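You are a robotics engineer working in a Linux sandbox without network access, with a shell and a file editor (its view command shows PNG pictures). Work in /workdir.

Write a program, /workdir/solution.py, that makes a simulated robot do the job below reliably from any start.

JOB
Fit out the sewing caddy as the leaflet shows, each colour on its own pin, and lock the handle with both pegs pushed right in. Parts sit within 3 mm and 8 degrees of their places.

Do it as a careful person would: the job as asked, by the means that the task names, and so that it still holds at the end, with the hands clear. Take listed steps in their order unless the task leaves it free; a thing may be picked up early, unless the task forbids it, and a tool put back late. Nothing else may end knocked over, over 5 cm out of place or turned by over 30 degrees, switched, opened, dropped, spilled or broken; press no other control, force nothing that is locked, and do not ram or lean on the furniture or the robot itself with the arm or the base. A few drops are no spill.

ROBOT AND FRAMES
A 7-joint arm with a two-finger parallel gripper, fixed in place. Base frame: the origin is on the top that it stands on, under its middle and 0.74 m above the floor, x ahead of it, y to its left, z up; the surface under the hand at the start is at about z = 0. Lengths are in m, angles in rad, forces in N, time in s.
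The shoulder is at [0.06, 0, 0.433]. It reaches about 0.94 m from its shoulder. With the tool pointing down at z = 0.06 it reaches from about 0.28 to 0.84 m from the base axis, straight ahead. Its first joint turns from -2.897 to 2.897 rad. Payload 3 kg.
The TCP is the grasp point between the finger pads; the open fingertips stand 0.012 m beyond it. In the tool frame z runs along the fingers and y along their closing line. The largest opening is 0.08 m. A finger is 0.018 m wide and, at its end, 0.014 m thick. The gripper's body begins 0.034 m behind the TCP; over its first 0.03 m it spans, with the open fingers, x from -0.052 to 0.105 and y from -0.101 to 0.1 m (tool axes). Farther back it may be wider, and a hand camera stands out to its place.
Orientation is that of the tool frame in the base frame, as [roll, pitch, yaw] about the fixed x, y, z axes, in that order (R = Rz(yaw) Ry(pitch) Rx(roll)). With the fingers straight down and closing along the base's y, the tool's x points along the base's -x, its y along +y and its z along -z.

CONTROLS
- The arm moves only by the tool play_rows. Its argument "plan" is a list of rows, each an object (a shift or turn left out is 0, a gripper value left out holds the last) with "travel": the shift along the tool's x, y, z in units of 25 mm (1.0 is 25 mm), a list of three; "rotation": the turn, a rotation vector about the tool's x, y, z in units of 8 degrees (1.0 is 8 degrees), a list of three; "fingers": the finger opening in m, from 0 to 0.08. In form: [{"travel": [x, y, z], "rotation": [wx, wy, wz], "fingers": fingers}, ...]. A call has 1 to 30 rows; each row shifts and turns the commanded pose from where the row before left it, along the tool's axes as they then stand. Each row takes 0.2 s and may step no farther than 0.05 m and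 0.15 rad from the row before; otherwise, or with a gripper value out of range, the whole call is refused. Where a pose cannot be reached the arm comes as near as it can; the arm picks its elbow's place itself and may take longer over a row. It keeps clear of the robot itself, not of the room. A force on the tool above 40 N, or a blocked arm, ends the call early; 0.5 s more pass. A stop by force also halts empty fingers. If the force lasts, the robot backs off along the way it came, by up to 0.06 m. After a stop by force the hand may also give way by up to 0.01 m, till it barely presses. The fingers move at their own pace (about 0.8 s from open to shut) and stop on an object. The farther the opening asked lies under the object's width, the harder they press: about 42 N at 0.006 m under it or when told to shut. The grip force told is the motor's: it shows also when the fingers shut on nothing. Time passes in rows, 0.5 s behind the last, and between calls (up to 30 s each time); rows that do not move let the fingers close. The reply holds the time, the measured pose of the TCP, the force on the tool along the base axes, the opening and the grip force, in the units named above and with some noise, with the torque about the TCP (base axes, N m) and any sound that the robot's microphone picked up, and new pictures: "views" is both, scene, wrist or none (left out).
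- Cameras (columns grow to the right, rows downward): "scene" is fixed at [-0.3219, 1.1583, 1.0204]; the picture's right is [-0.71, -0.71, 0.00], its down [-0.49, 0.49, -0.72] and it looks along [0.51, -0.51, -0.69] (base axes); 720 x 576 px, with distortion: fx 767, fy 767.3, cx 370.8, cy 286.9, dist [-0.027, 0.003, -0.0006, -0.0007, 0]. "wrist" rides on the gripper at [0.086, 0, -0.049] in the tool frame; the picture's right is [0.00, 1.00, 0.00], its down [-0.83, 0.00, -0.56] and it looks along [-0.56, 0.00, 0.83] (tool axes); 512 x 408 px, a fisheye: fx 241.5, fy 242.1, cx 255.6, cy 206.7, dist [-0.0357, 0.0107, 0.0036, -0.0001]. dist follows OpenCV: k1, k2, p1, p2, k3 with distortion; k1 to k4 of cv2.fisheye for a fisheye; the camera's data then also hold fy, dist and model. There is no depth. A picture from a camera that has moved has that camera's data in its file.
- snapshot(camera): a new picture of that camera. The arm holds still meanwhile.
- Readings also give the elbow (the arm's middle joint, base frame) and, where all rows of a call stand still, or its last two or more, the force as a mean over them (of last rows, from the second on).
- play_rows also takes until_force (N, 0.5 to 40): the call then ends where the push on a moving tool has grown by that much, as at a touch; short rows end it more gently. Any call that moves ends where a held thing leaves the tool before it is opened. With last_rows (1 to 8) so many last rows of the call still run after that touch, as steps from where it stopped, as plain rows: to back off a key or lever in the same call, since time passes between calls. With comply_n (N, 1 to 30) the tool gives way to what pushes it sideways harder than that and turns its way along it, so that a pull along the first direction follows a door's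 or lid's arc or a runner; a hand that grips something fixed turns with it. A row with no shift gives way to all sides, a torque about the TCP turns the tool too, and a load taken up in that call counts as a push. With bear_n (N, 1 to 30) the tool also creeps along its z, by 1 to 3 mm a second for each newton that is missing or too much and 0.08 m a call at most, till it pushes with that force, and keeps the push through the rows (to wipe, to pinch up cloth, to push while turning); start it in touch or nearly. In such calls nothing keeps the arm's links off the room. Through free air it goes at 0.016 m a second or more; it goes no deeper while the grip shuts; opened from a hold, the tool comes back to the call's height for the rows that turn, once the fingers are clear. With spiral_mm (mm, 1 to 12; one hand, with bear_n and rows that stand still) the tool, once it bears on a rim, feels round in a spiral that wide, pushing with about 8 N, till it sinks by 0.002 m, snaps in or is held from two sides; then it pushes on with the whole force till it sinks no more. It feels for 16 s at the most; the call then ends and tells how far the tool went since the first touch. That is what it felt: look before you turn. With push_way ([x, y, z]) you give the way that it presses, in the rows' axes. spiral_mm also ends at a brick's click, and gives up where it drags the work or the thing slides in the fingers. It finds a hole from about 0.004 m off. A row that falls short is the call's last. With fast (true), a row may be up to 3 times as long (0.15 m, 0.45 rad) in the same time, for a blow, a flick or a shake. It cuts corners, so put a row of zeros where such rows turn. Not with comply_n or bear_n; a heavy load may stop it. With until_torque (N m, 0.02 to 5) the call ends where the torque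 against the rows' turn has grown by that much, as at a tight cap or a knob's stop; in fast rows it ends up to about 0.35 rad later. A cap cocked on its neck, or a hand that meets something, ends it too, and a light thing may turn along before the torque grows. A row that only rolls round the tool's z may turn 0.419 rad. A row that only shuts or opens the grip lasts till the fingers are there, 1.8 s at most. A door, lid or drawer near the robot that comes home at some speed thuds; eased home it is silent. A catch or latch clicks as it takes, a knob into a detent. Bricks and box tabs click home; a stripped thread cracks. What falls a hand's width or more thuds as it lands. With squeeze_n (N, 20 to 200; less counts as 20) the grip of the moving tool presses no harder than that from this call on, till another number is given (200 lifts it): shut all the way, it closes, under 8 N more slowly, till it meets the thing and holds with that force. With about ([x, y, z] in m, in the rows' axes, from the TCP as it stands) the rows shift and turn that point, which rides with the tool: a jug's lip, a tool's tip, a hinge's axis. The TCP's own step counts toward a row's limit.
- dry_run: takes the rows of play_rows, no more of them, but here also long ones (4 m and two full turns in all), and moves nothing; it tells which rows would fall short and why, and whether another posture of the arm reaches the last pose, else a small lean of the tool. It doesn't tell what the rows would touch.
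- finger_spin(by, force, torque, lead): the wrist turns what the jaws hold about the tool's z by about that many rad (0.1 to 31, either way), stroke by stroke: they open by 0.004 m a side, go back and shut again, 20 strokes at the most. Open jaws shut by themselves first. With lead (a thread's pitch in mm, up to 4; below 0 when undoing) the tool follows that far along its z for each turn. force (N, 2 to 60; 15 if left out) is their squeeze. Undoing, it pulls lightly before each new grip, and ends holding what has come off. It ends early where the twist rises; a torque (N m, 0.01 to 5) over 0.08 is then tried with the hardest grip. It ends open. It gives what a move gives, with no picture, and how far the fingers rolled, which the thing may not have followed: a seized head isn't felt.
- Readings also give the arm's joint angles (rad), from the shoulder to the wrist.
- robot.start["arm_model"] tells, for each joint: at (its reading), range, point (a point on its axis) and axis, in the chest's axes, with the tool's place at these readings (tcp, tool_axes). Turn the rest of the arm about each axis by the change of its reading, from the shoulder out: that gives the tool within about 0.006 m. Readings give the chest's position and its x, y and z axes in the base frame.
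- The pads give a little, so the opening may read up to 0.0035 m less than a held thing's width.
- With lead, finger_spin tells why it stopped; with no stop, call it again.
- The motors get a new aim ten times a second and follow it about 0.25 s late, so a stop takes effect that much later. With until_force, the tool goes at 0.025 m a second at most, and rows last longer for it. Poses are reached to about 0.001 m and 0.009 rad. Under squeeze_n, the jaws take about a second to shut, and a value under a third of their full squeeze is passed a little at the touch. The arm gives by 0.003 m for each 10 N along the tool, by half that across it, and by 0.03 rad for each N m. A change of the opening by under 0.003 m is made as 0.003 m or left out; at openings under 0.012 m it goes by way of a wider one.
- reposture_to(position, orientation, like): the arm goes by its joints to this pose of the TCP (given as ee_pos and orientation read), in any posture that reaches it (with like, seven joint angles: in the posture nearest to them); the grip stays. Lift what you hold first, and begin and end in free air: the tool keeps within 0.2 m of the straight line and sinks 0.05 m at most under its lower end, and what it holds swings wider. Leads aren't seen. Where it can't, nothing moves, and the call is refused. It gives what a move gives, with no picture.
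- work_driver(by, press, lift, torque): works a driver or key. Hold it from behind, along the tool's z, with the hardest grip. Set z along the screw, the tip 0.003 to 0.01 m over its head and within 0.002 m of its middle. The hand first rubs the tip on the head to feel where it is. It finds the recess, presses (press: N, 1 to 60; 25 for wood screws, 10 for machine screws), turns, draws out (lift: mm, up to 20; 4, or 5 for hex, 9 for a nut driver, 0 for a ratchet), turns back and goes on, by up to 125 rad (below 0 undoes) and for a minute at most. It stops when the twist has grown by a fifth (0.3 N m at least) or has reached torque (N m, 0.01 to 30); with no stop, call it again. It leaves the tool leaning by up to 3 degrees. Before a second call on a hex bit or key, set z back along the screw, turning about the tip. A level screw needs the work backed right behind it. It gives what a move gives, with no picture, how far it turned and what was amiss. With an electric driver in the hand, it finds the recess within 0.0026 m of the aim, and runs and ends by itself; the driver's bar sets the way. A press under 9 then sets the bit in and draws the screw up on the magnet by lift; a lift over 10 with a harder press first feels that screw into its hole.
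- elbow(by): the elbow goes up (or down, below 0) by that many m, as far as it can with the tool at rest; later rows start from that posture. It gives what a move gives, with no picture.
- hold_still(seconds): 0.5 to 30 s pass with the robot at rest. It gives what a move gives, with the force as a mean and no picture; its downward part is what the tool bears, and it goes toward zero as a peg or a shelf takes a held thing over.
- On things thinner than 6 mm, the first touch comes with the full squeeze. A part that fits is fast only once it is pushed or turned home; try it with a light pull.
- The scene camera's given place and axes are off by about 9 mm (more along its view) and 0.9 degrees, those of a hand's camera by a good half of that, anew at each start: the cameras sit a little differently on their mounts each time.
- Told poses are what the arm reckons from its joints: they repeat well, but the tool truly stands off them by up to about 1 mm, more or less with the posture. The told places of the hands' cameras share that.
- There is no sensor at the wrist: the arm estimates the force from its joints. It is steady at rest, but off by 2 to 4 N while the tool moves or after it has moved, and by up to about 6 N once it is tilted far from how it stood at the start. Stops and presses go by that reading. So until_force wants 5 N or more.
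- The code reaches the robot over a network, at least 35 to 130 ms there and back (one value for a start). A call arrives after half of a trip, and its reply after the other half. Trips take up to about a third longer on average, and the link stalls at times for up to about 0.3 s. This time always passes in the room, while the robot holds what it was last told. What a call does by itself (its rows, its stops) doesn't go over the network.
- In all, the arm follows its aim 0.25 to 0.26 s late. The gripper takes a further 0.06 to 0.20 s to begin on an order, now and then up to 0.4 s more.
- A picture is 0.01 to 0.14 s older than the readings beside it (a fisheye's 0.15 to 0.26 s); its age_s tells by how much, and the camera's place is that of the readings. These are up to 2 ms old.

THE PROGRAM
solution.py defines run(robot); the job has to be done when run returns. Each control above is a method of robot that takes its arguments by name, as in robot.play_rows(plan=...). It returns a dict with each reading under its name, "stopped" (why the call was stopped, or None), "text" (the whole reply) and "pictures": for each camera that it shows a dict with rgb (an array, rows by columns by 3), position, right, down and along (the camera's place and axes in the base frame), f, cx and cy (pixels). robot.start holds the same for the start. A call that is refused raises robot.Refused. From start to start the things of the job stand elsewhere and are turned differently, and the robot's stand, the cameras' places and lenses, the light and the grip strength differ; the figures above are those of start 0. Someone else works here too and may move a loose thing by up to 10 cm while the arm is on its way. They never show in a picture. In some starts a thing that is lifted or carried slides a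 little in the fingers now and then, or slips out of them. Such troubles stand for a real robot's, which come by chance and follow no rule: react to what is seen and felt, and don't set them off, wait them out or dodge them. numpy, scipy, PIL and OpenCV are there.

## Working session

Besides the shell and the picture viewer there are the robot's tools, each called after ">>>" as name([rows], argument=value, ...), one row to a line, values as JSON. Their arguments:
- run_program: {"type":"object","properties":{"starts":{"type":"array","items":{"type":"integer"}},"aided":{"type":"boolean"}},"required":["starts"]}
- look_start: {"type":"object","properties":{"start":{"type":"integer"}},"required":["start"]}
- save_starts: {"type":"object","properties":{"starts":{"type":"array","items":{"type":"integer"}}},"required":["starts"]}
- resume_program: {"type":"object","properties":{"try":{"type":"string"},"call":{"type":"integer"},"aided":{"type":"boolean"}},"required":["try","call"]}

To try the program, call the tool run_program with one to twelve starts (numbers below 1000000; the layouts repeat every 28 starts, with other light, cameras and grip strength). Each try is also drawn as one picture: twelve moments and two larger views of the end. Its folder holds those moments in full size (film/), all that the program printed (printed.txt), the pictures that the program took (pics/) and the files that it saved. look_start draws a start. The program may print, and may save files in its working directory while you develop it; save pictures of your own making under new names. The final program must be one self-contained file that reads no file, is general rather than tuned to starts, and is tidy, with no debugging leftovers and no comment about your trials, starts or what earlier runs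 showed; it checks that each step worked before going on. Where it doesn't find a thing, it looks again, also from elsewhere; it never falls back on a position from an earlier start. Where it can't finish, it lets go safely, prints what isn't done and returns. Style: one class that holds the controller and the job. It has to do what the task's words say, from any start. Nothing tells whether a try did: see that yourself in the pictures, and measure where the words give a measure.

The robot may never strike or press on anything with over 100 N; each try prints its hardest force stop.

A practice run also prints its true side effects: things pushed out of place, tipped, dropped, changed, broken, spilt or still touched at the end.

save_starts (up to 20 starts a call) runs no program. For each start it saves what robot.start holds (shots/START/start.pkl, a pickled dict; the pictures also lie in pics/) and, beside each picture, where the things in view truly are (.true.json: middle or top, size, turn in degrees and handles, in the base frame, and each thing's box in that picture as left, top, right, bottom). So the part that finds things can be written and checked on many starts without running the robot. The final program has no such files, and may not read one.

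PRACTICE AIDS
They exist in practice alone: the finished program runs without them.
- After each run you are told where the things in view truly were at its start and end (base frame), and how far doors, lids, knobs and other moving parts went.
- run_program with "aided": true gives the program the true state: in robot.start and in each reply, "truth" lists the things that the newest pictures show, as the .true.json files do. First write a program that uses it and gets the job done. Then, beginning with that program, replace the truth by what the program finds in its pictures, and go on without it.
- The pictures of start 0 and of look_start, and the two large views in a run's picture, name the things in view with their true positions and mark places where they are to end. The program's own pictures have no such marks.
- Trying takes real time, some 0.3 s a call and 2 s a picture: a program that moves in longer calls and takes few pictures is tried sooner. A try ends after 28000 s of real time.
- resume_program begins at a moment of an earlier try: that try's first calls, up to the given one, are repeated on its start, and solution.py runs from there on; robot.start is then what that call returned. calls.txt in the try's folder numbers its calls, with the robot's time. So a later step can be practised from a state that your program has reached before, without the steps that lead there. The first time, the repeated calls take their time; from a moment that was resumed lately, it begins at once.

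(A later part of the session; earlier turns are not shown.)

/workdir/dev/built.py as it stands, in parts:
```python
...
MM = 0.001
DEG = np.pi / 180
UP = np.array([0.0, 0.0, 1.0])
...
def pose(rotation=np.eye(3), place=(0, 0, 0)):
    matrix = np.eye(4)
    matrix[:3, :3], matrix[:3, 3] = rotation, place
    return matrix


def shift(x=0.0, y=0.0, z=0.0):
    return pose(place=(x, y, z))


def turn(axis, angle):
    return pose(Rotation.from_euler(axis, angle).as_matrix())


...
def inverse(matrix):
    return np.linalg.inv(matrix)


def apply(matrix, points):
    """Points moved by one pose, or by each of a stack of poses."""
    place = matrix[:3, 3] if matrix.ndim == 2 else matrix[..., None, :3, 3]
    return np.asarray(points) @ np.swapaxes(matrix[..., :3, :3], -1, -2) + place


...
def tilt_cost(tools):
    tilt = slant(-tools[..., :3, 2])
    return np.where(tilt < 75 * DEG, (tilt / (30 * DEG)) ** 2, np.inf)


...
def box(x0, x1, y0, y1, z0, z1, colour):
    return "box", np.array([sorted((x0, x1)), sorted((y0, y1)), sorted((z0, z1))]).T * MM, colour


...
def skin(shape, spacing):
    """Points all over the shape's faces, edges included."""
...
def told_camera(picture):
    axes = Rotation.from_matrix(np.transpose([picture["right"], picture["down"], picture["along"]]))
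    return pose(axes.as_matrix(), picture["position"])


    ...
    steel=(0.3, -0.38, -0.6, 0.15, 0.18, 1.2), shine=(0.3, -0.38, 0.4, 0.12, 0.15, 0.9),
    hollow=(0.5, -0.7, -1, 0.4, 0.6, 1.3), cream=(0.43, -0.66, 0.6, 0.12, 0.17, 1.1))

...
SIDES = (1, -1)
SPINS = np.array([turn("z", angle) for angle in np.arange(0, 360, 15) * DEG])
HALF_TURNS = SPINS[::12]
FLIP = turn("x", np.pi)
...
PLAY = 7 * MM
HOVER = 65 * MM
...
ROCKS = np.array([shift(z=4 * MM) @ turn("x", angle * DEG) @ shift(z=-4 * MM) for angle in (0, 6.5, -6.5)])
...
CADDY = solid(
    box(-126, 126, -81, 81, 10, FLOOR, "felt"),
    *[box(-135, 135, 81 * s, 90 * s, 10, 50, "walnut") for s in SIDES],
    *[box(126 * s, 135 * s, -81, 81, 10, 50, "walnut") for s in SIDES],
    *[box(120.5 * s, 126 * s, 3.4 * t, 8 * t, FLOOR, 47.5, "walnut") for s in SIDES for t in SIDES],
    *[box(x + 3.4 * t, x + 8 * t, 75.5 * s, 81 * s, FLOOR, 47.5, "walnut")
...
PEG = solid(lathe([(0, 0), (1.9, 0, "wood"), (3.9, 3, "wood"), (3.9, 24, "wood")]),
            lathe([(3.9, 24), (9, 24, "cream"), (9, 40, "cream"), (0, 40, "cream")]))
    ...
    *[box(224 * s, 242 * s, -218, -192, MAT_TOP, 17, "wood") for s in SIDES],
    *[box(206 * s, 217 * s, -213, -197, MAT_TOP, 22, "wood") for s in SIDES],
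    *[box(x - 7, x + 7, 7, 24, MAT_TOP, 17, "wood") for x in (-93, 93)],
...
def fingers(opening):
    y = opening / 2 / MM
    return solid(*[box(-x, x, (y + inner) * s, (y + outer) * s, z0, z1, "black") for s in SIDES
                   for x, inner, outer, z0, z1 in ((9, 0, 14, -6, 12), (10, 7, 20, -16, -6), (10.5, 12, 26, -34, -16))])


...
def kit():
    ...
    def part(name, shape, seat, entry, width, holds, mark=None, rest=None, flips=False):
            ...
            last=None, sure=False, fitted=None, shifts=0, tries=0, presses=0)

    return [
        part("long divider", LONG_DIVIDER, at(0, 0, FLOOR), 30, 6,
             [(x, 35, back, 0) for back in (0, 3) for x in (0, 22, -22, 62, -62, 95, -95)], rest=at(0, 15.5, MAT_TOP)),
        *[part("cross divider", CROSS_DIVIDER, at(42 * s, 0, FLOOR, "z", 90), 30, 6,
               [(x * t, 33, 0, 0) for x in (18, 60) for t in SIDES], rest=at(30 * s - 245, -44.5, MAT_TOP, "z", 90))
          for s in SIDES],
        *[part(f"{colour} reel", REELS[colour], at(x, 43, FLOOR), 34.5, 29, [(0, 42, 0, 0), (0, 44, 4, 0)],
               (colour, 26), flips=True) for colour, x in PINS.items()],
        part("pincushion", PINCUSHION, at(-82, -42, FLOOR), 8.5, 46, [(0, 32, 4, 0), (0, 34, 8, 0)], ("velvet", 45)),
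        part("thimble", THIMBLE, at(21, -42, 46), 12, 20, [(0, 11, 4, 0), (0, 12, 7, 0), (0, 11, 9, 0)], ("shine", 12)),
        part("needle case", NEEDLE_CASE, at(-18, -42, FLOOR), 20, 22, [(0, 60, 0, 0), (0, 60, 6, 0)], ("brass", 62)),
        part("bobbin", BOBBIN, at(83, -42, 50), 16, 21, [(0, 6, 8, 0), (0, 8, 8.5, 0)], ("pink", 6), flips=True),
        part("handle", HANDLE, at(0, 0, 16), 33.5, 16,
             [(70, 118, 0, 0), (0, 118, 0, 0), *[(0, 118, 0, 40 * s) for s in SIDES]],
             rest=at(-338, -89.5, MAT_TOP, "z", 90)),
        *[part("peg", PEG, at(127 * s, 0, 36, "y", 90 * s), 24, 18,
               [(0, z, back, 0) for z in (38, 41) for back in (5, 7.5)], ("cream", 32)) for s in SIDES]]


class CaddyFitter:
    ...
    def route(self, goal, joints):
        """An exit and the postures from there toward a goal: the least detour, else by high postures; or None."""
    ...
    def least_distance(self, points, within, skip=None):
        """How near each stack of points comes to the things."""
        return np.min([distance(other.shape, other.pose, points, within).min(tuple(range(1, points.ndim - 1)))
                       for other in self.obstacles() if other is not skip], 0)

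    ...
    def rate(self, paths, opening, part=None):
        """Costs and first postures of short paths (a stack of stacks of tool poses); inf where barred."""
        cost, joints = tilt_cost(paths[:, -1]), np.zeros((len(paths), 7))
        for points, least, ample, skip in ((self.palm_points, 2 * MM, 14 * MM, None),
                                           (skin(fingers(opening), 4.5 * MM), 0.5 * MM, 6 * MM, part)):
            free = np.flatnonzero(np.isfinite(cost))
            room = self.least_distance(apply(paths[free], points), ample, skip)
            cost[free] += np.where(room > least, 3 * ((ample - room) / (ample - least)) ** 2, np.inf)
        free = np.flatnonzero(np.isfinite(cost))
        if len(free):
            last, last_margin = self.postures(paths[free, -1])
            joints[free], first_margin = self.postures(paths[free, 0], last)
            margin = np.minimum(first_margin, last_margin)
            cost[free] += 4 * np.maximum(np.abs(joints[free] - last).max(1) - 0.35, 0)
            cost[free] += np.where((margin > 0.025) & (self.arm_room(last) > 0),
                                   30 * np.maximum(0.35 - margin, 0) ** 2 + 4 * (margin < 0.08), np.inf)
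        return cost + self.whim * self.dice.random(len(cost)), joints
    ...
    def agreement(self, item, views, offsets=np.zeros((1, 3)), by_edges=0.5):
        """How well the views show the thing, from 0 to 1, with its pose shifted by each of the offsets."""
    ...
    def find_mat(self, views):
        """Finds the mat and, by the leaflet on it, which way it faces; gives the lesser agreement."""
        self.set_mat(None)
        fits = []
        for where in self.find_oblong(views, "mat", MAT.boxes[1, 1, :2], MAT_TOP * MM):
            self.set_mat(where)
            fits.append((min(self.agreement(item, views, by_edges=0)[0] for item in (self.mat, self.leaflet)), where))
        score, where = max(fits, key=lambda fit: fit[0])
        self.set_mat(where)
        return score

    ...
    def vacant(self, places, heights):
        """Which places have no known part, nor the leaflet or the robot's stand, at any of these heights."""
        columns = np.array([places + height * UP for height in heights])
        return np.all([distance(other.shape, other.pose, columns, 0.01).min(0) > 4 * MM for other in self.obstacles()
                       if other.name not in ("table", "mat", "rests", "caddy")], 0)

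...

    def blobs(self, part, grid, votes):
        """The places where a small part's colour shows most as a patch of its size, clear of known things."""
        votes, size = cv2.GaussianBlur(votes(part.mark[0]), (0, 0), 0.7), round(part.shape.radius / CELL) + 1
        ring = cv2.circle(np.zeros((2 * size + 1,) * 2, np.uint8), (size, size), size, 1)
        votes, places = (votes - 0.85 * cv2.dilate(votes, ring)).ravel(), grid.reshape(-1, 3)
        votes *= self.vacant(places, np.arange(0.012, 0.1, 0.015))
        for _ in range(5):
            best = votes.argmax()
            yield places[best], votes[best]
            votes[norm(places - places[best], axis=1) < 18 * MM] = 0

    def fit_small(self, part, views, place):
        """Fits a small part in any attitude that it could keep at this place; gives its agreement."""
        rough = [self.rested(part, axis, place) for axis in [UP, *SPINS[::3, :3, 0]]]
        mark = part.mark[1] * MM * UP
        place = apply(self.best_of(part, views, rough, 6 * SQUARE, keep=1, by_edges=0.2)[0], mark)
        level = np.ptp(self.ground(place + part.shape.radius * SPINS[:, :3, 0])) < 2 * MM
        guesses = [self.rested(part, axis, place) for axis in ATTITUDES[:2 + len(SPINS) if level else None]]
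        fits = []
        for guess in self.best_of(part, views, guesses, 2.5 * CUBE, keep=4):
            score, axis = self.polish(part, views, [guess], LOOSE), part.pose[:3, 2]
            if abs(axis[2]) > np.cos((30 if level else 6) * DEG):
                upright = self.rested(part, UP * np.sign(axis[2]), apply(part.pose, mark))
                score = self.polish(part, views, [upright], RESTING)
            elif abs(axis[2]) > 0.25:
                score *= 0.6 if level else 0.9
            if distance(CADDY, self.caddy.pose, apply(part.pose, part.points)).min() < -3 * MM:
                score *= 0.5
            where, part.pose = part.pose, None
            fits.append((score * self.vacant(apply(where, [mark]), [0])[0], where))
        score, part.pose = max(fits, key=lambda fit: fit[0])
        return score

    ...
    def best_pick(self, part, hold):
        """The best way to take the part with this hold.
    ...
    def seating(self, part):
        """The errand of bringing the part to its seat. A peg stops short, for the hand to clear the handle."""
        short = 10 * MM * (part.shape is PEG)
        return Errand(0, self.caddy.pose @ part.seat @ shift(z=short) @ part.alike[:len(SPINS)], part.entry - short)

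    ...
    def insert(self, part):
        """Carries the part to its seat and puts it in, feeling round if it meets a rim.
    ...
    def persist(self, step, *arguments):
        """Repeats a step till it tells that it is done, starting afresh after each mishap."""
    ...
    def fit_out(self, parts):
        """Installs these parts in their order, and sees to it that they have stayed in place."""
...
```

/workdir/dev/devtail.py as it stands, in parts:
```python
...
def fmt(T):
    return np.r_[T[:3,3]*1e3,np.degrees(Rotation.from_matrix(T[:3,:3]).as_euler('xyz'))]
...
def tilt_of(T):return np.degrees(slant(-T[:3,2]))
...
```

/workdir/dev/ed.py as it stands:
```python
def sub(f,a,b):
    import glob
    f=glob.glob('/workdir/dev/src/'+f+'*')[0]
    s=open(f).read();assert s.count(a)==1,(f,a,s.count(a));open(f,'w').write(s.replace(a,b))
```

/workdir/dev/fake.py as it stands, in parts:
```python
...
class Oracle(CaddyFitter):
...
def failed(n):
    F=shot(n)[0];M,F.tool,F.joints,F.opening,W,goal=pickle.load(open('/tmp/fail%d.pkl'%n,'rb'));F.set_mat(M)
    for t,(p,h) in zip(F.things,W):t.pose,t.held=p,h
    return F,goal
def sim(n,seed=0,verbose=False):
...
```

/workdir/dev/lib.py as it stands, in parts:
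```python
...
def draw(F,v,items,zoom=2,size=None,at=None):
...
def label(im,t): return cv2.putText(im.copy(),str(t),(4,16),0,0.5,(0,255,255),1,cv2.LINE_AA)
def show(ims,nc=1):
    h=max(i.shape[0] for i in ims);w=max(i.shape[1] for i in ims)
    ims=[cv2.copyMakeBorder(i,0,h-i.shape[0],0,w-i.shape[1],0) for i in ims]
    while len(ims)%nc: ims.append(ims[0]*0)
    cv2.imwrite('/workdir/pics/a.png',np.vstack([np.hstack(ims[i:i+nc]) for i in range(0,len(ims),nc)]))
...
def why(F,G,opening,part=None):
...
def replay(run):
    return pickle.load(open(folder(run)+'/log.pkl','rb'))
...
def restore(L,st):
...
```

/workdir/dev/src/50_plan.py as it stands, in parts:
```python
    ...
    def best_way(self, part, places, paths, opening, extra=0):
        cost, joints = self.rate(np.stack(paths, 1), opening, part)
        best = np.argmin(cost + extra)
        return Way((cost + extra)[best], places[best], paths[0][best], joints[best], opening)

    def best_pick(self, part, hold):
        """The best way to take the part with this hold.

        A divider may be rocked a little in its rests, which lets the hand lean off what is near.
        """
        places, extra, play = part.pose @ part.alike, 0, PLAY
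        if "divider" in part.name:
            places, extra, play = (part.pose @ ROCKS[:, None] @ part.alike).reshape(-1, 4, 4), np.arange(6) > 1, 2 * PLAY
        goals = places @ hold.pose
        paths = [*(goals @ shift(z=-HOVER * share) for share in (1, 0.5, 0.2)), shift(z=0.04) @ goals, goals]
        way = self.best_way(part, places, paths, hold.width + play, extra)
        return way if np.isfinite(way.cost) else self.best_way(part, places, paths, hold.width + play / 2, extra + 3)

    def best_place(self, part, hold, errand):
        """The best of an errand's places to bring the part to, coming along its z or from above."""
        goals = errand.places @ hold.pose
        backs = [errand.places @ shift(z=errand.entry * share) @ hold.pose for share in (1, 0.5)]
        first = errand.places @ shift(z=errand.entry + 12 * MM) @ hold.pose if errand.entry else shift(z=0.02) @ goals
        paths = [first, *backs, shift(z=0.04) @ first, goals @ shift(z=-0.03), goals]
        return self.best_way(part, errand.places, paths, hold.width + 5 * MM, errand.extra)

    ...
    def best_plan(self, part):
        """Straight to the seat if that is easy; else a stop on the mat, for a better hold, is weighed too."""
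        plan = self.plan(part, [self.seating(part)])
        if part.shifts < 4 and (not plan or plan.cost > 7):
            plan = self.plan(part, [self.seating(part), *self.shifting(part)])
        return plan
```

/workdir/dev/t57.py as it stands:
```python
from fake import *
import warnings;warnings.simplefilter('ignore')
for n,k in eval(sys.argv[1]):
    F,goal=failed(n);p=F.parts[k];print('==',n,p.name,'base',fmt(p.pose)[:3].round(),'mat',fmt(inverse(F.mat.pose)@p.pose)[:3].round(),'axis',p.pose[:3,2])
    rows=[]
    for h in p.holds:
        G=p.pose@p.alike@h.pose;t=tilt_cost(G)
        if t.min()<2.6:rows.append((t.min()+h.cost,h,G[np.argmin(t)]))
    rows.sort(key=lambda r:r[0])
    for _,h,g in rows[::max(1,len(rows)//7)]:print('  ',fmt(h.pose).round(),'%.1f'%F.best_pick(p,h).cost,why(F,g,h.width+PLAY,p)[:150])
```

```bash
cd /workdir/dev; cat > e4.py <<'E'
from ed import sub
sub('12_','cream=(0.43, -0.66, 0.6, 0.12, 0.17, 1.1)','cream=(0.44, -0.74, 0.9, 0.12, 0.19, 1)')
sub('20_','''    *[box(206 * s''','''    *[box(224 * s, 242 * s, 7 * t - 205, 13.3 * t - 205, 17, 20, "wood") for s in SIDES for t in SIDES],
    *[box(206 * s''')
sub('20_','for z in (38, 41) for back in (5, 7.5)]','for z, back in ((38, 5), (38, 7.5), (41, 5), (41, 7.5), (40, 9.5))]')
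sub('20_','''               [(0, z, back, 0) for z, back in ((38, 5), (38, 7.5), (41, 5), (41, 7.5), (40, 9.5))], ("cream", 32)) for s in SIDES]]''','''               [(0, z, back, 0) for z, back in ((38, 5), (38, 7.5), (41, 5), (41, 7.5), (40, 9.5))], ("cream", 32))
          for s in SIDES]]''')
sub('42_','''    def blobs(''','''    def over_caddy(self, points):
        return (np.abs(apply(inverse(self.caddy.pose), points)[..., :2]) < CADDY.boxes[0, 1, :2]).all(-1)

    def blobs(''')
sub('42_','''        votes *= self.vacant(places, np.arange(0.012, 0.1, 0.015))
''','''        votes *= self.vacant(places, np.arange(0.012, 0.1, 0.015)) * (1 - 0.6 * self.over_caddy(places))
''')
sub('42_','''                score *= 0.5
''','''                score *= 0.5
            if part.shape is PEG and self.over_caddy(part.pose[:3, 3]):
                score *= 0.6
''')
sub('42_','''        fits = []
        for place, strength in self.blobs(part, *plan):
''','''        """Tries the part's last place, then the likeliest patches of its colour; gives the best agreement."""
        fits, places = [], list(self.blobs(part, *plan))
        if part.last is not None:
            places.insert(0, (apply(part.last, part.mark[1] * MM * UP) * (1, 1, 0), max(places[0][1], 0.01)))
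        for place, strength in places:
''')
E
python e4.py; export OMP_NUM_THREADS=1; cat > t68.py <<'E'
from lib import *
L,S=replay('027_21');F,V,items=restore(L,S[136]);p=items[0]
print(fmt(p.pose),fmt(inverse(F.mat.pose)@p.pose),(inverse(F.mat.pose)@p.pose)[:3,2])
rows=[]
for h in p.holds:
    G=p.pose@p.alike@h.pose;t=tilt_cost(G)
    if t.min()<3.6:rows.append((t.min()+h.cost,h,G[np.argmin(t)]))
rows.sort(key=lambda r:r[0])
for _,h,g in rows[::2]:print('  ',fmt(h.pose).round(),'%.1f'%F.best_pick(p,h).cost,why(F,g,h.width+PLAY,p)[:150])
show([draw(F,v,[p,F.leaflet,F.table,F.mat],1) for v in V],2)
for n in range(332,336):print(L[n][0],L[n][2]['ee_pos'],L[n][1].get('position'))
E
python t68.py
```

```text
[ 239.12 -540.     19.57 -175.36   89.62   12.59] [ 268.16  170.44   20.55  173.14   89.65 -178.88] [ 0.99  0.14 -0.01]
   [  0.   0.  60. 180. -90.   0.] inf m0.84 q4 2.02 palm/table -7@[  20 -101 -108]; tips/mat -1@[ 9 28 12]
   [  0.   0.  60.  -0. -80. 180.] inf m0.85 q4 2.00 palm/table -5@[  20 -101  -45]; tips/mat -2@[-9 14 12]
   [  0.   0.  60. 180. -80.   0.] inf m0.84 q4 2.02 palm/table -9@[  20 -101 -108]; tips/mat -2@[  9 -28  12]
   [ -6.   0.  60. 180. -90.   0.] inf m0.85 q4 2.03 palm/table -7@[  20 -101 -108]
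   [  0.   0.  60.  -0. -70. 180.] inf m0.84 q4 1.95 palm/table -4@[  20 -101  -45]; tips/mat -1@[-5 28 12]
   [  0.   0.  60. 180. -70.   0.] inf m0.81 q4 1.99 palm/table -12@[  20 -101 -108]; tips/mat -1@[ 5 28 12]
   [ -6.   0.  59.  -0. -80. 180.] inf m0.87 q4 2.01 palm/table -5@[  20 -101  -45]
   [ -6.   0.  61. 180. -80.   0.] inf m0.85 q4 2.02 palm/table -9@[  20 -101 -108]
   [ -6.   0.  58.  -0. -70. 180.] inf m0.85 q4 1.95 palm/table -4@[  20 -101  -45]
   [ -6.   0.  62. 180. -70.   0.] inf m0.83 q4 2.00 palm/table -12@[  20 -101 -108]
   [  0.   0.  60.  -0. -60. 180.] inf m0.82 q4 1.88 palm/table -3@[  20 -101  -45]; palm/needle case 6@[-41   0 -43]; tips/mat -1@[-5 28 12]
   [  0.   0.  60. 180. -60.   0.] inf m0.82 q4 1.91 palm/table -14@[  20 -101 -108]; tips/mat -1@[ 5 28 12]
   [ -5.   0.  57.  -0. -60. 180.] inf m0.83 q4 1.88 palm/table -3@[  20 -101  -45]; palm/leaflet 7@[ -39   21 -158]; tips/mat 2@[-9 28 12]
   [ -5.   0.  63. 180. -60.   0.] inf m0.84 q4 1.92 palm/table -14@[  20 -101 -108]; tips/mat 1@[ 9 28 12]
   [  0.   0.  60.  -0. -50. 180.] inf m0.78 q4 1.81 palm/table -2@[  20 -101  -45]; palm/leaflet 2@[ -32   30 -158]; palm/needle case -1@[-41   0 -43]; tips/mat -1@[-5 28 12]
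   [  0.   0.  60. 180. -50.   0.] inf m0.80 q4 1.85 palm/table -16@[  20 -101 -108]; tips/mat -1@[ 5 28 12]
   [ -5.   0.  56.  -0. -50. 180.] inf m0.79 q4 1.81 palm/table -1@[  20 -101  -45]; palm/leaflet -1@[ -32   30 -158]; palm/needle case 3@[-41   0 -43]; tips/mat 1@[-9 28 12]
   [ -5.   0.  64. 180. -50.   0.] inf m0.81 q4 1.86 palm/table -16@[  20 -101 -108]; tips/mat 1@[ 9 28 12]
   [  0.   0.  60.  -0. -45. 180.] inf m0.75 q4 1.77 palm/mat 5@[-52  17 -43]; palm/table -1@[  20 -101  -45]; palm/leaflet -1@[ -24   37 -158]; palm/needle case -2@[-31   0 -43]; tips/mat 
   [  0.   0.  60. 180. -45.   0.] inf m0.77 q4 1.82 palm/table -23@[108  13 -48]; tips/mat -0@[ 9 25  8]
   [ -4.   0.  56.  -0. -45. 180.] inf m0.76 q4 1.77 palm/table -1@[  20 -101  -45]; palm/leaflet -0@[ -24   37 -148]; palm/needle case 2@[-31   0 -43]; tips/mat 1@[-9 28 12]
   [ -4.   0.  64. 180. -45.   0.] inf m0.78 q4 1.83 palm/table -19@[108  13 -48]; tips/mat 1@[ 9 28 12]
   [  0.   0.  60.  -0. -40. 180.] inf m0.72 q4 1.73 palm/mat -0@[-52 -17 -43]; palm/table -1@[  20 -101  -45]; palm/leaflet 1@[ -14   42 -158]; palm/needle case -7@[-31   0 -43]; tips/mat 
   [  0.   0.  60. 180. -40.   0.] inf m0.74 q4 1.79 palm/table -24@[108 -13 -59]; tips/mat -1@[  9 -28  12]
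   [ 0.  5. 37. 90.  0.  0.] inf m0.61 q4 2.02 palm/table -9@[108  13 -80]; palm/leaflet 4@[ -20 -101 -108]
   [  0.  -5.  37. -90.   0.   0.] inf m0.85 q4 2.02 palm/leaflet 4@[  20  101 -108]
   [ -4.   0.  55.  -0. -40. 180.] inf m0.73 q4 1.73 palm/mat 3@[-52  17 -43]; palm/table -0@[  20 -101  -45]; palm/leaflet -1@[ -14   42 -148]; palm/needle case -3@[-31   0 -43]; tips/mat 
   [ -4.   0.  65. 180. -40.   0.] inf m0.75 q4 1.80 palm/table -22@[108  13 -59]; tips/mat 0@[ 9 28 12]
play_rows [0.1695, -0.3813, 0.094] None
play_rows [0.1692, -0.3811, 0.1809] None
reposture_to [0.2132, -0.3791, 0.1812] [np.float64(0.5275130523345759), np.float64(-0.1888182849892192), np.float64(0.18000000000000013)]
play_rows [0.213, -0.3791, 0.1811] None
```

View /workdir/pics/a.png

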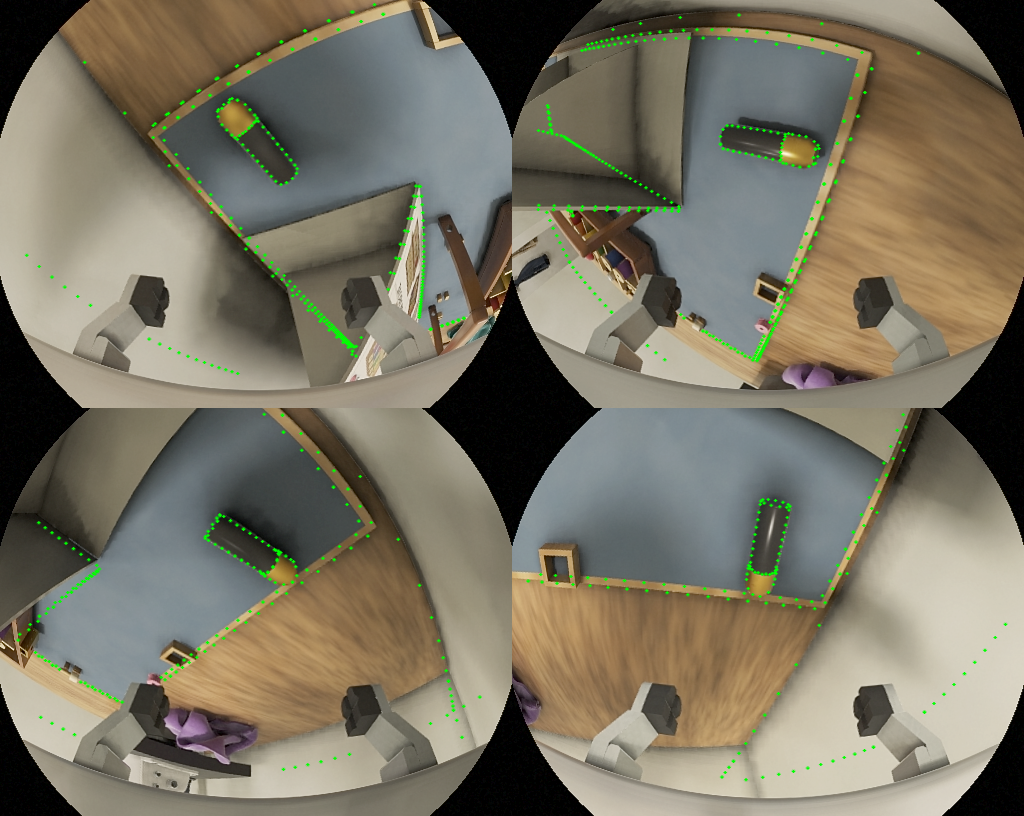

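```bash
cd /workdir/dev; cat > e5.py <<'E'
from ed import sub
sub('30_','''        for points, least, ample, skip in ((self.palm_points, 2 * MM, 14 * MM, None),
                                           (skin(fingers(opening), 4.5 * MM), 0.5 * MM, 6 * MM, part)):
            free = np.flatnonzero(np.isfinite(cost))
            room = self.least_distance(apply(paths[free], points), ample, skip)
            cost[free] += np.where(room > least, 3 * ((ample - room) / (ample - least)) ** 2, np.inf)
''','''        hand = ((skin(fingers(opening), 4.5 * MM), 0.5 * MM, 6 * MM, part), (self.palm_points, 2 * MM, 14 * MM, None))
        for (poses, weight), (points, least, ample, skip) in product(((paths[:, -1:], 0), (paths, 3)), hand):
            if len(free := np.flatnonzero(np.isfinite(cost))):
                room = self.least_distance(apply(poses[free], points), ample, skip)
                cost[free] += np.where(room > least, weight * ((ample - room) / (ample - least)) ** 2, np.inf)
''')
sub('30_','''        free = np.flatnonzero(np.isfinite(cost))
        if len(free):
''','''        if len(free := np.flatnonzero(np.isfinite(cost))):
''')
s=open('src/50_plan.py').read()
a,b=s.index('    def best_pick('),s.index('    def best_place(')
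s=s[:a]+'''    def best_pick(self, part, hold):
        """The best way to take the part with this hold; where room is short, with less play and finer turns.

        A divider may be rocked a little in its rests, which lets the hand lean off what is near.
        """
        def way_to(turns, play, extra):
            places = (part.pose @ turns[:, None] @ part.alike).reshape(-1, 4, 4)
            goals = places @ hold.pose
            paths = [*(goals @ shift(z=-HOVER * share) for share in (1, 0.5, 0.2)), shift(z=0.04) @ goals, goals]
            return self.best_way(part, places, paths, hold.width + play, extra)

        if "divider" in part.name:
            return way_to(ROCKS, 2 * PLAY, np.arange(6) > 1)
        way = way_to(FINE_SPINS[:1], PLAY, 0)
        return way if np.isfinite(way.cost) else way_to(FINE_SPINS[:3 if part.mark else 1], PLAY / 2, 3)

'''+s[b:]
open('src/50_plan.py','w').write(s)
sub('15_','''HALF_TURNS =''','''FINE_SPINS = np.array([turn("z", angle * DEG) for angle in (0, 5, -5)])
HALF_TURNS =''')
sub('20_','''[(0, 42, 0, 0), (0, 44, 4, 0)],
               (colour, 26), flips=True)''','''
               [(0, 42, 0, 0), (0, 44, 4, 0), (0, 44, 8, 0)], (colour, 26), flips=True)''')
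sub('20_','34.5, 29, \n','34.5, 29,\n')
sub('20_','''20, 22, [(0, 60, 0, 0), (0, 60, 6, 0)], ("brass", 62)),''','''20, 22,
             [(0, 60, 0, 0), (0, 60, 6, 0), (0, 60, 9, 0), (0, 30, 8, 0)], ("brass", 62)),''')
E
python e5.py; export OMP_NUM_THREADS=1; cat > t68.py <<'E'
from lib import *
L,S=replay('027_21');F,V,items=restore(L,S[136]);p=items[0]
t=time.time();r=F.best_plan(p);print(time.time()-t,r and (r.cost,fmt(r.hold.pose),r.pick.cost,tilt_of(r.pick.first),r.errand.cost))
t=time.time();r=F.route(r.pick.first,r.pick.joints);print(time.time()-t,r)
E
python t68.py; python t57.py "[(12,14),(20,14),(11,14),(7,14)]"
```

```text
12.40052318572998 (np.float64(20.589360287856675), array([ -9.,   0.,  60., 180., -90.,   0.]), np.float64(3.1174119715199), np.float64(14.973843790697394), 12.0)
0.8322944641113281 (Exit(level=np.float64(0.18), aside=np.float64(0.0), pose=array([[ 0.95,  0.3 , -0.03,  0.18],
       [ 0.28, -0.92, -0.27, -0.52],
       [-0.11,  0.25, -0.96,  0.18],
       [ 0.  ,  0.  ,  0.  ,  1.  ]]), joints=array([-1.05,  0.4 , -0.27,  2.43, -0.04,  0.07,  1.6 ])), [array([-1.31,  0.4 , -0.04,  2.41, -0.01,  0.08, -1.48])])
== 12 peg base [112. 367.  11.] mat [ 133. -306.   11.] axis [ 0.92 -0.39 -0.03]
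   [ -5.   0.  38. 180. -90.   0.] inf m0.36 q4 2.62 palm/caddy -4@[-20 -94 -34]; tips/mat -2@[  9 -12   8]
   [  5.   0.  40.  -0.  80. 180.] inf m0.32 q4 2.61 palm/caddy -3@[ 20  94 -34]; tips/mat -1@[ 0 26  8]; tips/table 1@[  9 -26  12]
   [ -6.   0.  42. 180. -60.   0.] inf m0.45 q4 2.59 palm/mat -0@[ 97 -13 -48]; palm/table -0@[108  13 -48]; tips/mat -1@[  5 -26   8]; tips/table 1@[ 9 26 12]
   [  9.   0.  37.  -0.  70. 180.] inf m0.25 q4 2.58 palm/caddy -4@[ 20  84 -45]; tips/mat -1@[ 0 26 12]
   [ -3.   0.  34.  -0. -40. 180.] inf m0.73 q4 2.30 palm/table 3@[-52  17 -43]; palm/caddy -4@[  0 -80 -45]; palm/peg 8@[-20   0 -34]; tips/mat -1@[  0 -26   8]; tips/table -2@[-9 26 12]
   [  7.   0.  10.  -0.  80. 180.] 7.9 m0.29 q4 2.59 palm/caddy -4@[  0  84 -34]
   [ -7.   0.  33.  -0. -45. 180.] inf m0.69 q4 2.35 palm/caddy -4@[ 10 -94 -34]; tips/mat -1@[  0 -23  12]; tips/table 2@[-9 26 12]
   [  4.   0.   6.  -0.  40. 180.] inf m0.06 q4 2.32 palm/table -25@[ 97  13 -48]; palm/caddy -2@[-10  94 -34]; tips/table 1@[  9 -21  12]
== 20 peg base [ 298. -170.   18.] mat [ 202. -198.   18.] axis [ 0.8   0.59 -0.03]
   [ -5.   0.  38. 180. -90.   0.] inf m0.26 q4 2.75 palm/caddy -4@[ 10  52 -34]; palm/long divider -3@[-10  94 -34]; palm/handle -2@[-20  80 -45]; tips/mat -0@[ 9 26 12]
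   [  5.   0.  40.  -0.  80. 180.] inf m0.15 q4 2.78 palm/caddy -4@[  0 -73 -34]; palm/long divider 0@[ 10 -94 -34]; palm/handle -5@[ 20 -84 -45]; tips/mat -1@[  9 -26  12]
   [ -6.   0.  42. 180. -60.   0.] inf m0.28 q4 2.54 palm/table 6@[108  13 -48]; palm/caddy -9@[ 20  84 -45]; palm/long divider 5@[-20  94 -34]; palm/bobbin -2@[ 20  80 -66]; tips/mat -1@[ 
   [  9.   0.  37.  -0.  70. 180.] inf m0.12 q4 2.79 palm/caddy -2@[ 10 -94 -34]; palm/long divider -1@[  0 -94 -34]; palm/handle -4@[ 10 -84 -45]
   [ -3.   0.  34.  -0. -40. 180.] inf m0.32 q4 2.72 palm/mat 1@[-52  17 -43]; palm/rests -1@[-41 -17 -43]; palm/caddy -2@[ 20  94 -34]; palm/long divider 3@[ 20  94 -34]; palm/handle -5@[ 
   [  7.   0.  10.  -0.  80. 180.] inf m0.15 q4 2.81 palm/caddy -1@[  0 -84 -34]; palm/long divider 1@[-20 -94 -34]; palm/handle -5@[-10 -84 -34]; tips/mat 2@[  9 -21  12]; tips/rests -3@[ 
   [ -7.   0.  33.  -0. -45. 180.] inf m0.29 q4 2.75 palm/rests 1@[-52 -17 -43]; palm/caddy -3@[ 10  94 -34]; palm/long divider 1@[ 20  94 -34]; palm/handle -3@[ 20  80 -45]; tips/mat -0@[-
   [  4.   0.   6.  -0.  40. 180.] inf m0.31 q4 2.73 palm/mat -0@[ 90 -10 -80]; palm/table -24@[108  13 -48]; palm/caddy 6@[-20 -84 -34]; tips/mat -2@[  9 -21  12]; tips/rests -5@[ 9 14 -1]
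== 11 peg base [ 97. 413.  11.] mat [  87. -320.   11.] axis [ 0.33 -0.94 -0.03]
   [ -5.   0.  38. 180. -90.   0.] inf m0.38 q4 2.58 palm/caddy -4@[  0 -84 -34]; palm/red reel 6@[  20 -101  -66]
   [  5.   0.  41. 180.  90.   0.] inf m0.29 q4 2.58 palm/caddy -4@[  0  84 -34]; palm/red reel 4@[-20 101 -66]
   [ -5.   0.  43. 180. -70.   0.] inf m-1.00 q4 2.65 palm/caddy -4@[ 10 -73 -45]; palm/red reel 3@[  10 -101  -45]; tips/table -0@[  9 -26  12]
   [  9.   0.  42. 180.  80.   0.] inf m0.10 q4 2.62 palm/caddy -4@[ 10  84 -34]; palm/red reel 3@[-20 101 -45]
   [ -4.   0.  42. 180. -45.   0.] inf m-1.00 q4 2.66 palm/mat -0@[ 87 -13 -80]; palm/table -25@[108 -13 -59]; palm/caddy -4@[ 10 -69 -45]; palm/red reel 3@[ -20 -101  -55]; tips/table -2@[
   [ 0.  8. 20. 90.  0.  0.] 0.9 m0.42 q4 2.55 palm/caddy 7@[ 87  13 -48]; palm/cross divider 4@[108 -13 -48]
   [ -7.   0.  46. 180. -50.   0.] inf m-1.00 q4 2.69 palm/mat -0@[108  -4 -80]; palm/table -19@[108 -13 -48]; palm/caddy -4@[ 20 -94 -45]; palm/red reel 3@[ -10 -101  -45]; tips/table 2@[ 
   [  5.   0.   6.  -0.  45. 180.] inf m0.39 q4 2.00 palm/table -24@[108  13 -48]; palm/caddy -2@[-10 101 -45]; tips/table 1@[ 9 21 12]
== 7 peg base [165. 144.  20.] mat [ 206. -253.   20.] axis [ 0.24  0.97 -0.02]
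   [ -5.   0.  38. 180. -90.   0.] inf m-1.00 q4 2.96 palm/pedestal -13@[ -20 -101  -55]
   [  5.   0.  41. 180.  90.   0.] inf m-1.00 q4 2.95 palm/caddy 7@[-52  -8 -43]; palm/pedestal -13@[ 20 101 -55]
   [ -6.   0.  34.  -0. -60. 180.] inf m-1.00 q4 3.04 palm/pedestal -23@[ -67  -57 -150]; tips/mat 2@[-9 26 12]
   [  9.   0.  42. 180.  80.   0.] inf m0.12 q4 2.92 palm/caddy 2@[-52  -8 -43]; palm/pedestal -15@[ 20  48 -55]; palm/handle 2@[ -20  -90 -108]
   [ -4.   0.  42. 180. -45.   0.] inf m0.48 q4 2.56 palm/mat -1@[ 90  10 -72]; palm/table -22@[108  13 -48]; palm/caddy -5@[ 90  10 -96]; palm/pedestal -1@[-20 -52 -45]; palm/long divider 
   [ 0.  8. 20. 90.  0.  0.] inf m-1.00 q4 3.00 palm/caddy 1@[  0  94 -34]; palm/pedestal -17@[ 20 -90 -55]
   [ -7.   0.  46. 180. -50.   0.] inf m0.42 q4 2.62 palm/mat -2@[ 97 -13 -59]; palm/table -8@[108  13 -48]; palm/caddy -4@[ 80 -10 -80]; palm/pedestal -4@[-20 -42 -45]; palm/long divider -
   [  5.   0.   6.  -0.  45. 180.] inf m-1.00 q4 3.02 palm/mat -0@[ 76 -13 -48]; palm/table -16@[108 -13 -48]; palm/pedestal -31@[   8   43 -158]; tips/mat 1@[  9 -21  12]
```

```bash
cd /workdir/dev; export OMP_NUM_THREADS=1; cat > fp.py <<'E'
"""pegs only: python fp.py "layouts" """
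from fake import *
def only(F):
    F.persist(F.survey)
    for p in F.parts[:-2]:p.fitted=p.seat;p.pose=F.caddy.pose@p.seat
    try:F.fit_out(F.parts)
    except RuntimeError as e:print('GIVE UP',e)
Oracle.run=only
if __name__=='__main__':
    for n in eval(sys.argv[1]):sim(n,0,True)
E
(timeout 550 python fp.py "[12,20]" > /tmp/fa.txt 2>&1 &  timeout 550 python fp.py "[11,7]" > /tmp/fb.txt 2>&1; wait); cat /tmp/fa.txt /tmp/fb.txt
```

```text
12 fitted 15 calls 271 looks 61 t 452 cpu 223 | peg 2+7.6(t13)+0.4+e7; DOWN [180 -85] t90; peg 0+1.8(t10)+1.1+e0; peg 2+0.7(t4)+0.0+e7; DOWN [143 -95] t90; peg 0+0.4(t0)+0.4+e15; DOWN [143 -95] t90; peg 0+0.4(t0)+0.4+e23; DOWN [143 -95] t90; peg 0+0.4(t0)+0.4+e31; DOWN [143 -95] t90 |  | Trying again: there is no way to grasp the peg.
20 fitted 14 calls 89 looks 22 t 138 cpu 120 |  |  | Trying again: there is no way to grasp the peg.
11 fitted 16 calls 135 looks 32 t 228 cpu 62 | peg 2+5.2(t10)+3.2+e0; peg 0+0.9(t2)+1.5+e0 |  | 
7 fitted 14 calls 74 looks 18 t 118 cpu 133 | tour 9 |  | Trying again: there is no way to grasp the peg.
```

```bash
cd /workdir/dev; export OMP_NUM_THREADS=1; cat > t69.py <<'E'
from fake import *
import warnings;warnings.simplefilter('ignore')
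def top(F,extra=()):
    im=np.full((620,820,3),255,np.uint8);I=inverse(F.mat.pose)
    for o in [F.mat,F.rests,F.leaflet,F.caddy,*F.parts,F.things[5],*extra]:
        if o.pose is None:continue
        P=apply(I@o.pose,skin(o.shape,.002 if o.shape.radius<.05 else .006))*1e3;P=P[np.argsort(P[:,2])]
        for x,y,z in P:
            if z<200 and (o is not F.mat or abs(x)>350 or abs(y)>250):cv2.circle(im,(int(x+400),int(120-y)),1,(int(z*1.2)%256,100,255-int(max(z,0)*1.2)%256),-1)
    j=apply(I,F.pivots[0])*1e3;cv2.circle(im,(int(j[0]+400),int(120-j[1])),245,(0,0,0),1)
    return im
if __name__=='__main__':
    ims=[]
    for n in (12,20,7):
        F,goal=failed(n);ims.append(label(top(F),n))
        print(n,fmt(inverse(F.mat.pose)@F.caddy.pose),[fmt(inverse(F.mat.pose)@p.pose)[:3] for p in F.parts[-2:]])
        if n==12:
            for p in F.parts[-2:]:
                e=F.seating(p);print('seat',fmt(e.places[0]))
                for h in p.holds[:33:2]:
                    G=e.places@h.pose;t=tilt_cost(G)
                    if t.min()<5:print('  ',fmt(h.pose).round(),'%.1f'%F.best_place(p,h,e).cost,why(F,G[t.argmin()],.023,p)[:130])
    show(ims,2)
E
python t69.py
```

```text
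12 [ -55.  -167.5    9.     0.     0.   -76. ] [array([ -24.28, -290.73,   45.  ]), array([160.  , -85.  ,  17.46])]
seat [117.07 521.86  45.   166.    90.     0.  ]
   [ -3.   0.  34.  -0. -40. 180.] inf m0.83 q4 1.85 palm/caddy -3@[-20 -73 -34]; palm/long divider -3@[-52   0 -62]; palm/cross divider 1@[ -71  -26 -112]; palm/green r
   [ -4.   0.  35.  -0. -50. 180.] inf m0.90 q4 1.94 palm/caddy 3@[-20 -84 -34]; palm/long divider -3@[-52   0 -52]; palm/purple reel 5@[-20 -48 -55]; palm/handle -6@[ 3
   [ -5.   0.  36.  -0. -70. 180.] inf m0.92 q4 2.11 palm/long divider 7@[-52   0 -43]; palm/handle -5@[ -40   -1 -112]
   [ -5.   0.  38. 180. -90.   0.] 3.5 m0.77 q4 2.23 palm/handle -1@[-31   0 -80]
   [ -5.   0.  40. 180. -70.   0.] 1.9 m0.48 q4 2.26 palm/handle -3@[-52   0 -43]
   [ -4.   0.  41. 180. -50.   0.] 2.1 m0.25 q4 2.23 
   [ -3.   0.  42. 180. -40.   0.] inf m0.08 q4 2.19 palm/table -4@[108 -13 -48]
   [  3.   0.  42. 180.  40.   0.] 3.1 m0.92 q4 2.08 
   [  4.   0.  41. 180.  50.   0.] 2.6 m0.32 q4 2.23 palm/handle -3@[ 87  -4 -48]
   [  5.   0.  40. 180.  70.   0.] 1.4 m0.69 q4 2.26 palm/handle -5@[ 70   0 -72]
   [  5.   0.  38. 180.  90.   0.] 1.8 m0.77 q4 2.23 palm/handle -4@[ 40   0 -96]
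   [  5.   0.  36.  -0.  70. 180.] inf m0.92 q4 2.11 palm/long divider 1@[ 97  -4 -48]; palm/cross divider 7@[108 -13 -59]; palm/handle -4@[ 20   0 -45]
   [  4.   0.  35.  -0.  50. 180.] inf m0.90 q4 1.94 palm/mat 7@[108 -13 -48]; palm/caddy -5@[108 -13 -59]; palm/long divider -3@[ 70   0 -72]; palm/cross divider -1@[10
   [  3.   0.  34.  -0.  40. 180.] inf m0.83 q4 1.85 palm/mat 0@[ 97 -13 -48]; palm/table -4@[108 -13 -48]; palm/caddy -4@[ 97 -13 -80]; palm/long divider -3@[ 70   0 -9
seat [ 382.93  588.14   45.   -166.    -90.      0.  ]
   [ -3.   0.  34.  -0. -40. 180.] inf m0.29 q4 1.74 palm/caddy -3@[-20 -10 -34]; palm/long divider -3@[-52   0 -62]; palm/cross divider 1@[ -71  -26 -112]; palm/red ree
   [ -4.   0.  35.  -0. -50. 180.] inf m0.47 q4 1.73 palm/caddy 3@[-20 -84 -34]; palm/long divider -3@[-52   0 -52]; palm/red reel 5@[-20  48 -55]; palm/pincushion 2@[-5
   [ -5.   0.  36.  -0. -70. 180.] inf m0.69 q4 1.64 palm/long divider 7@[-52   0 -43]; palm/handle -5@[ -40   -1 -112]
   [ -5.   0.  38. 180. -90.   0.] inf m0.67 q4 1.45 palm/leaflet 2@[108  13 -48]; palm/handle -1@[-31   0 -80]
   [ -5.   0.  40. 180. -70.   0.] inf m0.51 q4 1.08 palm/leaflet -1@[ 90  10 -96]; palm/handle -3@[-52   0 -43]
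   [ -4.   0.  41. 180. -50.   0.] inf m-1.00 q4 0.47 palm/mat 7@[108 -13 -48]; palm/leaflet -1@[ 60   0 -72]
   [ -3.   0.  42. 180. -40.   0.] inf m-1.00 q4 0.47 palm/mat 0@[ 97 -13 -48]; palm/table -4@[108 -13 -48]; palm/leaflet -1@[  36  -26 -128]
   [  3.   0.  42. 180.  40.   0.] inf m-1.00 q4 0.47 palm/leaflet -1@[ -14  -42 -148]
   [  4.   0.  41. 180.  50.   0.] inf m-1.00 q4 0.47 palm/leaflet -1@[ -50   -3 -131]; palm/handle -3@[ 87  -4 -48]
   [  5.   0.  40. 180.  70.   0.] inf m0.51 q4 1.08 palm/handle -5@[ 70   0 -72]
   [  5.   0.  38. 180.  90.   0.] inf m0.67 q4 1.45 palm/handle -4@[ 40   0 -96]
   [  5.   0.  36.  -0.  70. 180.] inf m0.69 q4 1.64 palm/long divider 1@[ 97  -4 -48]; palm/cross divider 7@[108   4 -59]; palm/pincushion 6@[ 76  13 -59]; palm/handle 
   [  4.   0.  35.  -0.  50. 180.] inf m0.47 q4 1.73 palm/mat 7@[108 -13 -48]; palm/caddy -5@[108 -13 -59]; palm/long divider -3@[ 70   0 -72]; palm/cross divider -1@[10
   [  3.   0.  34.  -0.  40. 180.] inf m0.29 q4 1.74 palm/mat 0@[ 97 -13 -48]; palm/table -4@[108 -13 -48]; palm/caddy -4@[ 97 -13 -80]; palm/long divider -3@[ 70   0 -9
20 [   0.  -139.5    9.     0.     0.     0. ] [array([ 202.15, -197.58,   17.6 ]), array([-297.43, -299.67,    8.5 ])]
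7 [   0.  -139.5    9.     0.     0.     0. ] [array([ 205.67, -252.55,   19.78]), array([-211.28, -288.65,    9.06])]
```

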